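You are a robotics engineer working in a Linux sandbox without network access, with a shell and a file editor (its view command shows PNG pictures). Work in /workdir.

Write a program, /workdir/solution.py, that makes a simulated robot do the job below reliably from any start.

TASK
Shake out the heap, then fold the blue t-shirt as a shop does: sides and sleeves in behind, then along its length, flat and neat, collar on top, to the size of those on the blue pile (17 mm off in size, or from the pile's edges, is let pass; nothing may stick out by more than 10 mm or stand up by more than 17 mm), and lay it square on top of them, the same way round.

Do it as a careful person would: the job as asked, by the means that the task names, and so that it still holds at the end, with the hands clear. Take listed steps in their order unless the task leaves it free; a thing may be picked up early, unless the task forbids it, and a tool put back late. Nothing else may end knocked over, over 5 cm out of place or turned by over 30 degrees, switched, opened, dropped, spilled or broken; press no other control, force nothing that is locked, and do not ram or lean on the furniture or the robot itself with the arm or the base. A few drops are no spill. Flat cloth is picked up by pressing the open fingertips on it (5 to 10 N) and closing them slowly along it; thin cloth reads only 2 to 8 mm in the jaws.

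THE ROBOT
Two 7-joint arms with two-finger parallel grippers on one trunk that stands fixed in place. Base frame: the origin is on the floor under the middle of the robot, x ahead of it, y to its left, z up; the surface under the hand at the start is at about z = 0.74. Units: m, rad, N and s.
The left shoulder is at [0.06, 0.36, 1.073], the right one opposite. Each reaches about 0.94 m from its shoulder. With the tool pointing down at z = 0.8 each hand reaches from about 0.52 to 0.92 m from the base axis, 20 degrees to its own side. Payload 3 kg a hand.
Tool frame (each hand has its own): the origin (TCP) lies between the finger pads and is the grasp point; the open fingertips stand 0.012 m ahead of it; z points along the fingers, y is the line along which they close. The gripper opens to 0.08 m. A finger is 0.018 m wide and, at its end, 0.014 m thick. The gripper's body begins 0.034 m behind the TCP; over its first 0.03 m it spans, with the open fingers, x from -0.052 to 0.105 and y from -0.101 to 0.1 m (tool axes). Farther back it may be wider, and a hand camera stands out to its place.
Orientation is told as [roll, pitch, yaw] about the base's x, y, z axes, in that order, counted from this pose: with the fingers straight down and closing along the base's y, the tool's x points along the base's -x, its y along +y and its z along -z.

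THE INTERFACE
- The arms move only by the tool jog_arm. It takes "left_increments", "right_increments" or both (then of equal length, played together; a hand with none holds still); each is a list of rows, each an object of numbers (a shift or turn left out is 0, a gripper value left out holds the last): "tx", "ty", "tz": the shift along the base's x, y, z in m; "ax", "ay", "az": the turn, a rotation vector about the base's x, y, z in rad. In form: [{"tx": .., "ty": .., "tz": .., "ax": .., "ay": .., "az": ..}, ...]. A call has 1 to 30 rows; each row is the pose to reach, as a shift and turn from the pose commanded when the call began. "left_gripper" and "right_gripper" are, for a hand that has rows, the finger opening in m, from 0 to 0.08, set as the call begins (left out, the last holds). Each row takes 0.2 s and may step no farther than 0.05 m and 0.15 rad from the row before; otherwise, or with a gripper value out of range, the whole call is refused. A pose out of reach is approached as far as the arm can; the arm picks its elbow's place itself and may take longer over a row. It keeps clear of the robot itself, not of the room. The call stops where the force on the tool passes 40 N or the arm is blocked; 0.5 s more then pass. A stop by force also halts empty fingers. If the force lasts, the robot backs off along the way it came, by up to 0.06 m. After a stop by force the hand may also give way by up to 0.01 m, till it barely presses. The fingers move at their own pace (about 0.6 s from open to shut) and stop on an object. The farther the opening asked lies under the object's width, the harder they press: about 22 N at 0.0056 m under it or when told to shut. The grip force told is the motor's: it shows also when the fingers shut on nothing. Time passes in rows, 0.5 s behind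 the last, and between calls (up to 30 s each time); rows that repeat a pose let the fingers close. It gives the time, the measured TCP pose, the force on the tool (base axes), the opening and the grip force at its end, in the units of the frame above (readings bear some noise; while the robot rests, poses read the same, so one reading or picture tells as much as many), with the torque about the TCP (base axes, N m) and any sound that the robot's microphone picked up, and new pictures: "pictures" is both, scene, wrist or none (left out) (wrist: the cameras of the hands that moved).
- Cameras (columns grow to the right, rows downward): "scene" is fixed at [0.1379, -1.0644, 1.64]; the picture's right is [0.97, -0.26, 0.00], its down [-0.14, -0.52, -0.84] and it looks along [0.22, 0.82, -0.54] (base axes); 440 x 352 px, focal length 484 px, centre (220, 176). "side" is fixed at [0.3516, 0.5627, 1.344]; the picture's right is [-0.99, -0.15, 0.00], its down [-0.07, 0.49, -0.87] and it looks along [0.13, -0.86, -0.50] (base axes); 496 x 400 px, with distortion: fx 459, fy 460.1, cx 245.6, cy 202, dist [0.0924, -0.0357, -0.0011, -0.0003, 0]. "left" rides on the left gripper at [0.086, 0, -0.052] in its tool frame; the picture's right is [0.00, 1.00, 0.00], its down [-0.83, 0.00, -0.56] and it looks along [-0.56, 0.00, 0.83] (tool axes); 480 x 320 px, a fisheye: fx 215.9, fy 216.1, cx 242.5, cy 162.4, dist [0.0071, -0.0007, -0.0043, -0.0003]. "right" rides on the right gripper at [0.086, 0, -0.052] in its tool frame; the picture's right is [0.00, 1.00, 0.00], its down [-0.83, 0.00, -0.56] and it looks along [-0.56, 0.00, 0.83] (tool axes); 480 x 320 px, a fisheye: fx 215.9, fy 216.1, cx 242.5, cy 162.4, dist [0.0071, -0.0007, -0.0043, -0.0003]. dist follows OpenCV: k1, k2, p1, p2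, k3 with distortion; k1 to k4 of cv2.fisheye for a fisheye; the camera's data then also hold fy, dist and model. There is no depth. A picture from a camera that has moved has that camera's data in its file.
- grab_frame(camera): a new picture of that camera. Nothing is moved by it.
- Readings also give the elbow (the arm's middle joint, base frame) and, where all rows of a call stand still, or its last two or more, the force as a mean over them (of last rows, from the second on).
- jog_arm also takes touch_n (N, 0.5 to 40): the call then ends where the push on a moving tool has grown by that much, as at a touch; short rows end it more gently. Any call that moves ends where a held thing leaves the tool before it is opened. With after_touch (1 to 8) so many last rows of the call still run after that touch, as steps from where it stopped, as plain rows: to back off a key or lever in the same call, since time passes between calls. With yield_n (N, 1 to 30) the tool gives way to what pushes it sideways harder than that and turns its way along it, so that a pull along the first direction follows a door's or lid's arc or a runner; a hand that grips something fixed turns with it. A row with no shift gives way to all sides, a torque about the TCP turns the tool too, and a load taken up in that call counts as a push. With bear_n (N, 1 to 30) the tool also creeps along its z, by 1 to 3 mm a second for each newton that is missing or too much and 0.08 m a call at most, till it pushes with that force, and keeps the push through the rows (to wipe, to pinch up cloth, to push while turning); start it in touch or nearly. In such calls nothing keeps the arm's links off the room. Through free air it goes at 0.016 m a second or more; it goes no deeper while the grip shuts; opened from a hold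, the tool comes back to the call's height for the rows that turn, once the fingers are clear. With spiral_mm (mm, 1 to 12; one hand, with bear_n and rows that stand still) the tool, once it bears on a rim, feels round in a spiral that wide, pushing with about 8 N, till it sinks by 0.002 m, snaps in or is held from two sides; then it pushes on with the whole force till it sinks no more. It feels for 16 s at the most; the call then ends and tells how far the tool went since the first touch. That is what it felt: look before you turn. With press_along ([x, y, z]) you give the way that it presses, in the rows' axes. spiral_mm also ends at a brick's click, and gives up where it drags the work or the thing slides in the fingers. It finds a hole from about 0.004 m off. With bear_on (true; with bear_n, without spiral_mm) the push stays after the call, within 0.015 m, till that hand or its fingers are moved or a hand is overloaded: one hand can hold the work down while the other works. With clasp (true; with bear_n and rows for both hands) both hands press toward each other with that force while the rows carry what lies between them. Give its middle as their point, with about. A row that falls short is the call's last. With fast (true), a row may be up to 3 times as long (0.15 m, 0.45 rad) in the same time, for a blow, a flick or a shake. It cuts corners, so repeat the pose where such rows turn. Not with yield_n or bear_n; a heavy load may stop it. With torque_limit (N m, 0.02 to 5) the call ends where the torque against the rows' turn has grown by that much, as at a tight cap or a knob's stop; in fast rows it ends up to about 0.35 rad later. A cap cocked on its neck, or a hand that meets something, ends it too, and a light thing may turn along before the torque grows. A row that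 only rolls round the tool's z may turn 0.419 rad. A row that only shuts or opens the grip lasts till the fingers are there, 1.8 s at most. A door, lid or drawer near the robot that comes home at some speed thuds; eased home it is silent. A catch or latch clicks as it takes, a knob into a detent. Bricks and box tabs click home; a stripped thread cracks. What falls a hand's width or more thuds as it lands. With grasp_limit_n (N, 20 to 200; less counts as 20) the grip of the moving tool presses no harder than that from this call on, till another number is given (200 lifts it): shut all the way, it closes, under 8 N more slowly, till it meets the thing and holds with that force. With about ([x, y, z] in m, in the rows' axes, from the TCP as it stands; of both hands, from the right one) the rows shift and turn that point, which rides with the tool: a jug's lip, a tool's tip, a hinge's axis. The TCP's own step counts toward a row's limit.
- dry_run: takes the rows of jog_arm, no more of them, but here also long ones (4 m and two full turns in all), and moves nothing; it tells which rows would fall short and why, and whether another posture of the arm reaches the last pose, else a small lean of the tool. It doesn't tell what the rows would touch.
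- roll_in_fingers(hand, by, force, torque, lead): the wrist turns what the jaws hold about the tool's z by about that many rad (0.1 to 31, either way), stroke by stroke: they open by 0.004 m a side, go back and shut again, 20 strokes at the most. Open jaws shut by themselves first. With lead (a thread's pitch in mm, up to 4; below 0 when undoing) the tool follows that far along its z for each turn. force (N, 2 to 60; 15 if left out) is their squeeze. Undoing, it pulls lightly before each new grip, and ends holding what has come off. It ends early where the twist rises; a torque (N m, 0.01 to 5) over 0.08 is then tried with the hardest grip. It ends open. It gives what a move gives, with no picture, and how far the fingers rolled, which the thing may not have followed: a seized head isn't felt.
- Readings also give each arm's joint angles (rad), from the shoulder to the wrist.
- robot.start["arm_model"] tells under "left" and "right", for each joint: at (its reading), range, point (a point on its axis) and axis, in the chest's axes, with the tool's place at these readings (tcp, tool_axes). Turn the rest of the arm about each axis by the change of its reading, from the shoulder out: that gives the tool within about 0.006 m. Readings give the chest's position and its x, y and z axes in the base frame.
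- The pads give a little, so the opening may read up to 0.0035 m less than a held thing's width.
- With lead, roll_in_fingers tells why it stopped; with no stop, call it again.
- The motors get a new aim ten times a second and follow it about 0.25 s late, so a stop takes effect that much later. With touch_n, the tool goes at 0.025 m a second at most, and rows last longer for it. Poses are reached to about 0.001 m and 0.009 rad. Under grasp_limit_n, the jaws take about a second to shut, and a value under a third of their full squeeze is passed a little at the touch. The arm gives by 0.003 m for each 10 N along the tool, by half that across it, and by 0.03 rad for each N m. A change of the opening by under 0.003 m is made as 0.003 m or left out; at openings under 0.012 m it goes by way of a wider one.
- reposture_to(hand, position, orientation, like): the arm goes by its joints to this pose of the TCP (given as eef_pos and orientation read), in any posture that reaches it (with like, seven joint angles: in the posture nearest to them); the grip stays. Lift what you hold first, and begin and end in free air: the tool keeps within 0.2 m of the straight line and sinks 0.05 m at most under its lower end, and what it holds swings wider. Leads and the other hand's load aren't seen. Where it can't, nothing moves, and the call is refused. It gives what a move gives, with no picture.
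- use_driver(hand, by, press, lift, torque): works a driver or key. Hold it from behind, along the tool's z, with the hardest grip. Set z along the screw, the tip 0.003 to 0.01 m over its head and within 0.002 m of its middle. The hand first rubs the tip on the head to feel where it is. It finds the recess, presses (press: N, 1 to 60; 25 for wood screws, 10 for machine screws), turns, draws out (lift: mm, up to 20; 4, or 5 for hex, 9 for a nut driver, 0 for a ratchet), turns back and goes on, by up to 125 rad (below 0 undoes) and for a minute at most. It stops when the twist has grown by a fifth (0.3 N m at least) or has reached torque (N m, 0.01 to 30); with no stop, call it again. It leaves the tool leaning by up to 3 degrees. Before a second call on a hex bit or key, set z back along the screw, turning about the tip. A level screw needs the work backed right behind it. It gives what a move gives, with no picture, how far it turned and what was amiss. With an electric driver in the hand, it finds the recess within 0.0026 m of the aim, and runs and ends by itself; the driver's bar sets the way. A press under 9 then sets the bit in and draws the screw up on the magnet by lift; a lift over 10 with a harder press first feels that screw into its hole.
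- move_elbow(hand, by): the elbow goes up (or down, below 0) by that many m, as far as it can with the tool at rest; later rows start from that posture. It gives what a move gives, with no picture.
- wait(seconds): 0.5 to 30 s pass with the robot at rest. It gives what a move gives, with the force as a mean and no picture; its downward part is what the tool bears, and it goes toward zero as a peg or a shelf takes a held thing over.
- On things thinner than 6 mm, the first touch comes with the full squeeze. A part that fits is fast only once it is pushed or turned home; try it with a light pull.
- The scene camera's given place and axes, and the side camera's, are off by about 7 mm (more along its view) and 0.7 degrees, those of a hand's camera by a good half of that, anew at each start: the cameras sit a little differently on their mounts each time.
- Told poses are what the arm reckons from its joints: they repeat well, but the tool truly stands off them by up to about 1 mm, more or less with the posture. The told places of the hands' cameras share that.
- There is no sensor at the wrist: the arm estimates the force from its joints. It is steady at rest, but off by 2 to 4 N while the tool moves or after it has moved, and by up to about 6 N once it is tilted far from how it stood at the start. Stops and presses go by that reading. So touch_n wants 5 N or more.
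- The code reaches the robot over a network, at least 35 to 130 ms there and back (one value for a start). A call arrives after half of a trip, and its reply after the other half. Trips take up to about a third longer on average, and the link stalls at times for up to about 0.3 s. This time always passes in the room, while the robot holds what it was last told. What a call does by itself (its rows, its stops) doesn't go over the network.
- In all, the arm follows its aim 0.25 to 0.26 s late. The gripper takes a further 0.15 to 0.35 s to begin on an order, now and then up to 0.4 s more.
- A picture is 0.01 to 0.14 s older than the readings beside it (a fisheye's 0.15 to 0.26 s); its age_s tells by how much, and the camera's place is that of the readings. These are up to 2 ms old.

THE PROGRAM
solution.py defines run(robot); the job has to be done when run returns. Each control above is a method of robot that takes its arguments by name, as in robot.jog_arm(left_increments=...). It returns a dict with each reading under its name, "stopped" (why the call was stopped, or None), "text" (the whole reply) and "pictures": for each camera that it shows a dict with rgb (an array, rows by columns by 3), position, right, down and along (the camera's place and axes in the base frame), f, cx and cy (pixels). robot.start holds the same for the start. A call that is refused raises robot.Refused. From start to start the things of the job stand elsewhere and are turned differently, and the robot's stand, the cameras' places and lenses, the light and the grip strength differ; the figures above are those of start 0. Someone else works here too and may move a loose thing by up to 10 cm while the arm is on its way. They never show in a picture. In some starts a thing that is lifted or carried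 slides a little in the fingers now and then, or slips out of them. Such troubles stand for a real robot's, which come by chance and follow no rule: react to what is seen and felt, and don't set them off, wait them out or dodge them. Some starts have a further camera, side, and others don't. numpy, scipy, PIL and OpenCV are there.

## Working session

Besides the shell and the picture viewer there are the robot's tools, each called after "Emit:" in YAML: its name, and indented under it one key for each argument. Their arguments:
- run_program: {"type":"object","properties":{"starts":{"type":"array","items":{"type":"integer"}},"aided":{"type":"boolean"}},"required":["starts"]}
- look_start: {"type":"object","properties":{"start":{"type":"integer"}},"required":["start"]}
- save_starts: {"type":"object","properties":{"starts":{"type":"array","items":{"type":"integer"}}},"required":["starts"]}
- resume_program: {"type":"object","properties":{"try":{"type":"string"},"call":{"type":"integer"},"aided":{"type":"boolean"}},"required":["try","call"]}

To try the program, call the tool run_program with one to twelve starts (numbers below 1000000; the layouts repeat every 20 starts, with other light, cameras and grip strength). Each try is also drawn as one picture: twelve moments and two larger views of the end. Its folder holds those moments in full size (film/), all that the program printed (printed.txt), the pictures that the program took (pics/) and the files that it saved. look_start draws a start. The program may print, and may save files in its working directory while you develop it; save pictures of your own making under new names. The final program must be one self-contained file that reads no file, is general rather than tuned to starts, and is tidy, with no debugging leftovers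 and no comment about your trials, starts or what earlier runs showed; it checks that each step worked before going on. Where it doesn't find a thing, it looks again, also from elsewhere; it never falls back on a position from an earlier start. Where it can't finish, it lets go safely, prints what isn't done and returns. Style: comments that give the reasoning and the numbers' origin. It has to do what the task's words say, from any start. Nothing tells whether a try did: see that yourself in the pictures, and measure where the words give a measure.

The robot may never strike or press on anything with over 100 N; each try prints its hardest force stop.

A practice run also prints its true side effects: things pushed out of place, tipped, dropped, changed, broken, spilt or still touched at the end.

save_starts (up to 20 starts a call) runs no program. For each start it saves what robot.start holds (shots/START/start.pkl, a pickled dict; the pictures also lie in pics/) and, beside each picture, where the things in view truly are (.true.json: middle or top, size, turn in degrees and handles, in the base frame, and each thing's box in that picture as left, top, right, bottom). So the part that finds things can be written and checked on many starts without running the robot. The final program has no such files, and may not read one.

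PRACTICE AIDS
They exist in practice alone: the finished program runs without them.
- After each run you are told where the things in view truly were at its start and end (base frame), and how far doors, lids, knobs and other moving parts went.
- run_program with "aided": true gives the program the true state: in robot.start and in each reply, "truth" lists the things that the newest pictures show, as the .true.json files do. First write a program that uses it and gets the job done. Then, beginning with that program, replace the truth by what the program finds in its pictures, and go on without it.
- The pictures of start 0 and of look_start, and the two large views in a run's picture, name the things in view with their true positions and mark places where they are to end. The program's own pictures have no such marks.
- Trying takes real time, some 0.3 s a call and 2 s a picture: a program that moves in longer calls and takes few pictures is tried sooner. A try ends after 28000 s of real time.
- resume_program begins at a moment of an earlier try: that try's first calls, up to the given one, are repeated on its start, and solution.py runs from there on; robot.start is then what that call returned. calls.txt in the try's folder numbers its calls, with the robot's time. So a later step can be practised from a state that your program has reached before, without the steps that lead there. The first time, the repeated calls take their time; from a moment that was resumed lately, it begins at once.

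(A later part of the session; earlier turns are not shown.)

View /workdir/view/m.png

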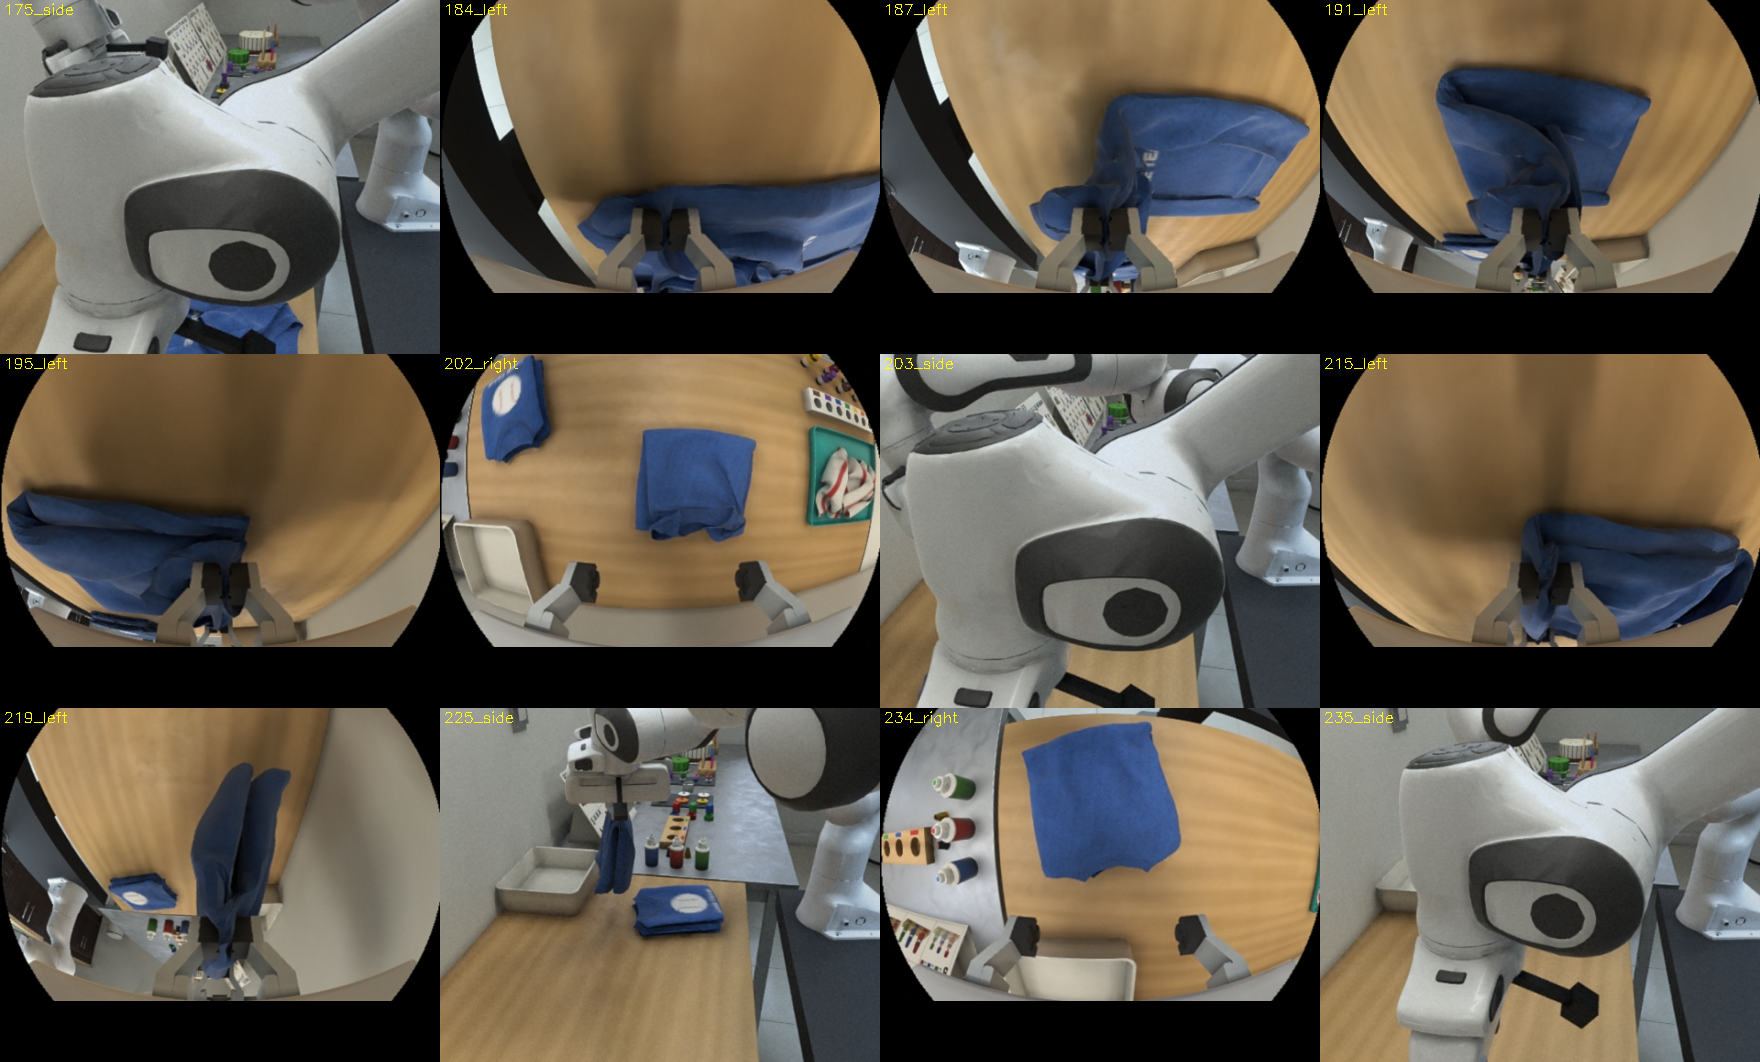

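```bash
cd /workdir && cat dev/e12.py dev/e11.py; sed -n '/^def fold/,/^def [a-eg-z]/p' dev/lib1.py | head -60; grep -n "def sweep" -A12 dev/lib1.py; for s in 0 2; do grep -E 'carry<lay<lay_by_hem' runs/020_start$s/log.txt | cut -c1-220; done
```

```text
def onefold(b, h, p, yaw, d, z):
    b.move(**{h: ([p[0], p[1] + 0.0, 0.93], ori(0, 0, yaw))}, step=0.1, turn=0.3, opts=dict(fast=True))
    pinch(b, {h: (p, yaw)}, 0.03, snap=False)
    arc(b, {h: np.r_[np.array(p) + d, TABLE + z]}, 0.6)
    sweep(b, np.r_[0.025 * unit(d), 0], [h])
    b.move(**{h: b.pos(h) + [0, 0, 0.08]})
def run(robot):
    b = Bot(robot); H = np.pi / 2
    v = unit([-0.999, 0.03]); u = np.array([v[1], -v[0]])
    onefold(b, 'left', [0.675, 0.230], 0, -0.094 * u, 0.026)
    o = peek(b, 'left')
    tip = np.array(o['own_corners'][2][:2]) - [0.409, 0.306]
    onefold(b, 'left', np.array([0.400, 0.300]) + tip, 0.25, -0.218 * u, 0.03)
    o = peek(b, 'right')
    tip = np.array(o['own_corners'][3][:2]) - [0.392, -0.134]
    onefold(b, 'right', np.array([0.392, -0.130]) + tip, -0.4, 0.232 * u, 0.036)
    o = peek(b, 'right')
def run(robot):
    b = Bot(robot); H = np.pi / 2
    b.move(left=([0.42, 0.26, 0.95], ori(0, 0, 0.1)), right=([0.42, -0.12, 0.95], ori(0, 0, 0.0)), step=0.1, turn=0.3, opts=dict(fast=True))
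    pinch(b, {'left': ([0.415, 0.272], 0.1), 'right': ([0.388, -0.108], 0.0)}, 0.03, snap=False)
    b.move(left=[0.405, 0.285, 0.785], right=[0.39, -0.115, 0.785], step=0.015)
    b.move(left=[0.395, 0.302, 0.785], right=[0.385, -0.128, 0.785], step=0.008)
    b.move(left=[0.395, 0.305, 0.76], right=[0.385, -0.131, 0.76], step=0.012)
    b.snap('left', 'right')
    release(b, ['left', 'right'])
    peek(b, 'left')
126:def sweep(b, d, w=0.02):
127-    b.move(**{h: b.pos(h) for h in SIDE}, grip={h: w for h in SIDE})
128-    b.snap('left', 'right')
129-    b.move(**{h: b.pos(h) + d for h in SIDE}, step=0.012)
130-    b.snap('left', 'right')
131-    b.move(**{h: b.pos(h) + [0, 0, 0.08] for h in SIDE})
132-
133-def reset(b, h):
134-    p = b.pos(h); az = np.arctan2(p[1] - 0.36 * SIDE[h], p[0] - 0.06) * -SIDE[h]
135-    yaw = b.last[h + '_orientation'][2] * -SIDE[h]
136-    like = [float(az), 0.1, 0.0, 1.7, 0.0, 1.6, float(az - yaw)]
137-    try: b.note(b.r.reposture_to(hand=h, position=b.last[h + '_eef_pos'], orientation=b.last[h + '_orientation'], like=like), 'reset')
138-    except b.r.Refused as e: log('REFUSED', e)
--
149:def sweep(b, d, w=0.03, lift=0.008, up=0.05):
150-    b.move(**{h: b.pos(h) for h in SIDE}, grip={h: w for h in SIDE})
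151-    b.play({h: [(b.pos(h) + np.array(d) * t + [0, 0, lift * min(1, 4 * t)], b.rot(h)) for t in np.linspace(0, 1, 5)[1:]] + [(b.pos(h) + d + [0, 0, up * t], b.rot(h)) for t in (0.5, 1)] for h in SIDE})
152-def sidefold(b, at, s, sleeve):
153-    far, near = ('left', 'right') if s > 0 else ('right', 'left')
154-    b.move(**{far: ([0.55, 0.38 * s, 1.0], ori()), near: ([0.45, 0, 0.9], ori())}, step=0.1, turn=0.3, opts=dict(fast=True))
155-    b.move(**{near: ([*sleeve[:2], 0.80], ori(0, 0, 0.15 * s))}, grip={near: 0.03})
156-    p = at(0.148 * s, 0.016, 0)
157-    b.move(**{far: ([0.72, 0.3 * s, 0.95], ori())}, grip={far: 0.03})
158-    b.move(**{far: ([p[0], p[1], 0.85], ori())})
159-    b.move(**{far: [p[0], p[1], 0.759], near: [*sleeve[:2], 0.759]}, step=0.03)
160-    b.move(**{h: b.pos(h) for h in SIDE}, hold=2, opts=dict(bear_n=7), tag='bear')
161-    b.move(**{h: b.pos(h) for h in SIDE}, grip={h: 0 for h in SIDE}, opts=dict(bear_n=7, grasp_limit_n=60), tag='shut')
--
199:def sweep(b, d, w=0.03, lift=0.008, up=0.05):
200-    b.move(**{h: b.pos(h) for h in SIDE}, grip={h: w for h in SIDE})
201-    b.play({h: [(b.pos(h) + np.array(d) * t + [0, 0, lift * min(1, 4 * t)], b.rot(h)) for t in np.linspace(0, 1, 5)[1:]] + [(b.pos(h) + d + [0, 0, up * t], b.rot(h)) for t in (0.5, 1)] for h in SIDE})
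202-
203-def curve(b, f, n, hands=SIDE, **kw):
204-    P = {h: [f(h, t) for t in np.linspace(0, 1, n + 1)[1:]] for h in hands}
205-    return b.play(P, **kw)
206-def arc(b, ends, rise, n=16, out=0.0):
207-    p0 = {h: b.pos(h) for h in ends}; yaw = {h: yawof(b, h) for h in ends}
208-    def f(h, t):
209-        a = np.pi * t; d = np.array(ends[h]) - p0[h]
210-        p = p0[h] + d * (1 - np.cos(a)) / 2 + [0, 0, rise * np.linalg.norm(d) / 2 * np.sin(a)]
211-        return p, leaned(h, p, yaw[h], out * min(1, 2 * t))
--
213:def sweep(b, d, hands=SIDE, w=0.03, lift=0.008, up=0.05):
214-    b.move(**{h: b.pos(h) for h in hands}, grip={h: w for h in hands})
215-    b.play({h: [(b.pos(h) + np.array(d) * t + [0, 0, lift * min(1, 4 * t)], b.rot(h)) for t in np.linspace(0, 1, 5)[1:]] + [(b.pos(h) + d + [0, 0, up * t], b.rot(h)) for t in (0.5, 1)] for h in hands})
216-def shirt_frame(o):
217-    A, B = np.array(o['own_corners'][0][:2]), np.array(o['own_corners'][1][:2]); N = np.array(o['neck'][:2])
218-    O = (A + B) / 2; v = unit(N - O); return O, v, np.array([v[1], -v[0]])
219-def peek(b, h, x=0.52, y=0.07, z=1.2):
220-    o = 'left' if h == 'right' else 'right'
221-    b.move(**{h: look(b, h, x, y + 0.05 * SIDE[h], z), o: ([0.45, 0.36 * SIDE[o], 1.0], ori())}, grip={h: 0.08}, step=0.1, turn=0.3, opts=dict(fast=True))
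222-    b.snap(h, 'side'); return b.truth()
223-
224-def pile_views(b, C):
225-    b.move(right=look(b, 'right', C[0] + 0.04, C[1], 1.08), left=([0.45, 0.3, 1.0], ori()), grip={'right': 0.08}, step=0.1, turn=0.3, opts=dict(fast=True))
[96] carry<lay<lay_by_hem  t=153.3 real=1378 L[0.495, 0.352, 1.14, -2.246, 0.005, 0.003] w=0.0032 F=[0.3, -2.0, -0.5] R[0.308, 0.114, 1.14, 0.9, 0.003, 0.0] w=0.003 F=[0.1, 3.0, -1.3] 
[97] carry<lay<lay_by_hem  t=157.9 real=1419 L[0.682, -0.105, 0.767, -3.141, 0.046, -0.03] w=0.0032 F=[-2.8, 0.8, -0.1] R[0.378, -0.104, 0.765, 0.003, -0.0, 0.002] w=0.003 F=[-0.8, 1.9, -0.5] 
[91] carry<lay<lay_by_hem  t=158.7 real=1407 L[0.318, 0.198, 1.16, -1.571, -0.005, -0.002] w=0.0026 F=[-1.3, -3.3, 0.6] R[0.318, -0.106, 1.16, 1.562, 0.002, -0.0] w=0.0035 F=[1.1, 1.0, -0.8] 
[92] carry<lay<lay_by_hem  t=162.5 real=1435 L[0.713, 0.196, 0.806, -1.571, 0.007, -0.002] w=0.0026 F=[-1.2, -2.9, 0.9] R[0.713, -0.107, 0.806, 1.566, 0.004, 0.003] w=0.0035 F=[-0.6, 2.4, 1.4] 
[106] carry<lay<lay_by_hem  t=188.0 real=1605 L[0.494, 0.363, 1.14, -2.238, 0.009, 0.005] w=0.0016 F=[-1.4, -1.4, -0.9] R[0.305, 0.125, 1.14, 1.161, 0.002, -0.001] w=0.0029 F=[1.9, 0.9, -1.0] 
[107] carry<lay<lay_by_hem  t=192.7 real=1684 L[0.68, -0.096, 0.765, -3.138, 0.023, -0.012] w=0.0016 F=[-1.7, -1.1, 0.6] R[0.375, -0.096, 0.765, 0.265, 0.0, 0.002] w=0.0029 F=[0.0, -0.8, 0.4] 
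[123] carry<lay<lay_by_hem  t=226.1 real=1991 L[0.318, 0.197, 1.16, -1.569, -0.006, 0.004] w=0.0035 F=[-1.2, -0.1, 1.3] R[0.319, -0.107, 1.16, 1.569, -0.002, 0.0] w=0.0026 F=[-0.9, 1.7, -2.3] 
[124] carry<lay<lay_by_hem  t=227.8 real=2016 L[0.714, 0.196, 0.807, -1.573, 0.009, -0.0] w=0.0035 F=[-1.7, -2.1, 3.5] R[0.713, -0.106, 0.806, 1.562, 0.004, 0.004] w=0.0026 F=[0.0, 0.8, -0.4] 
```

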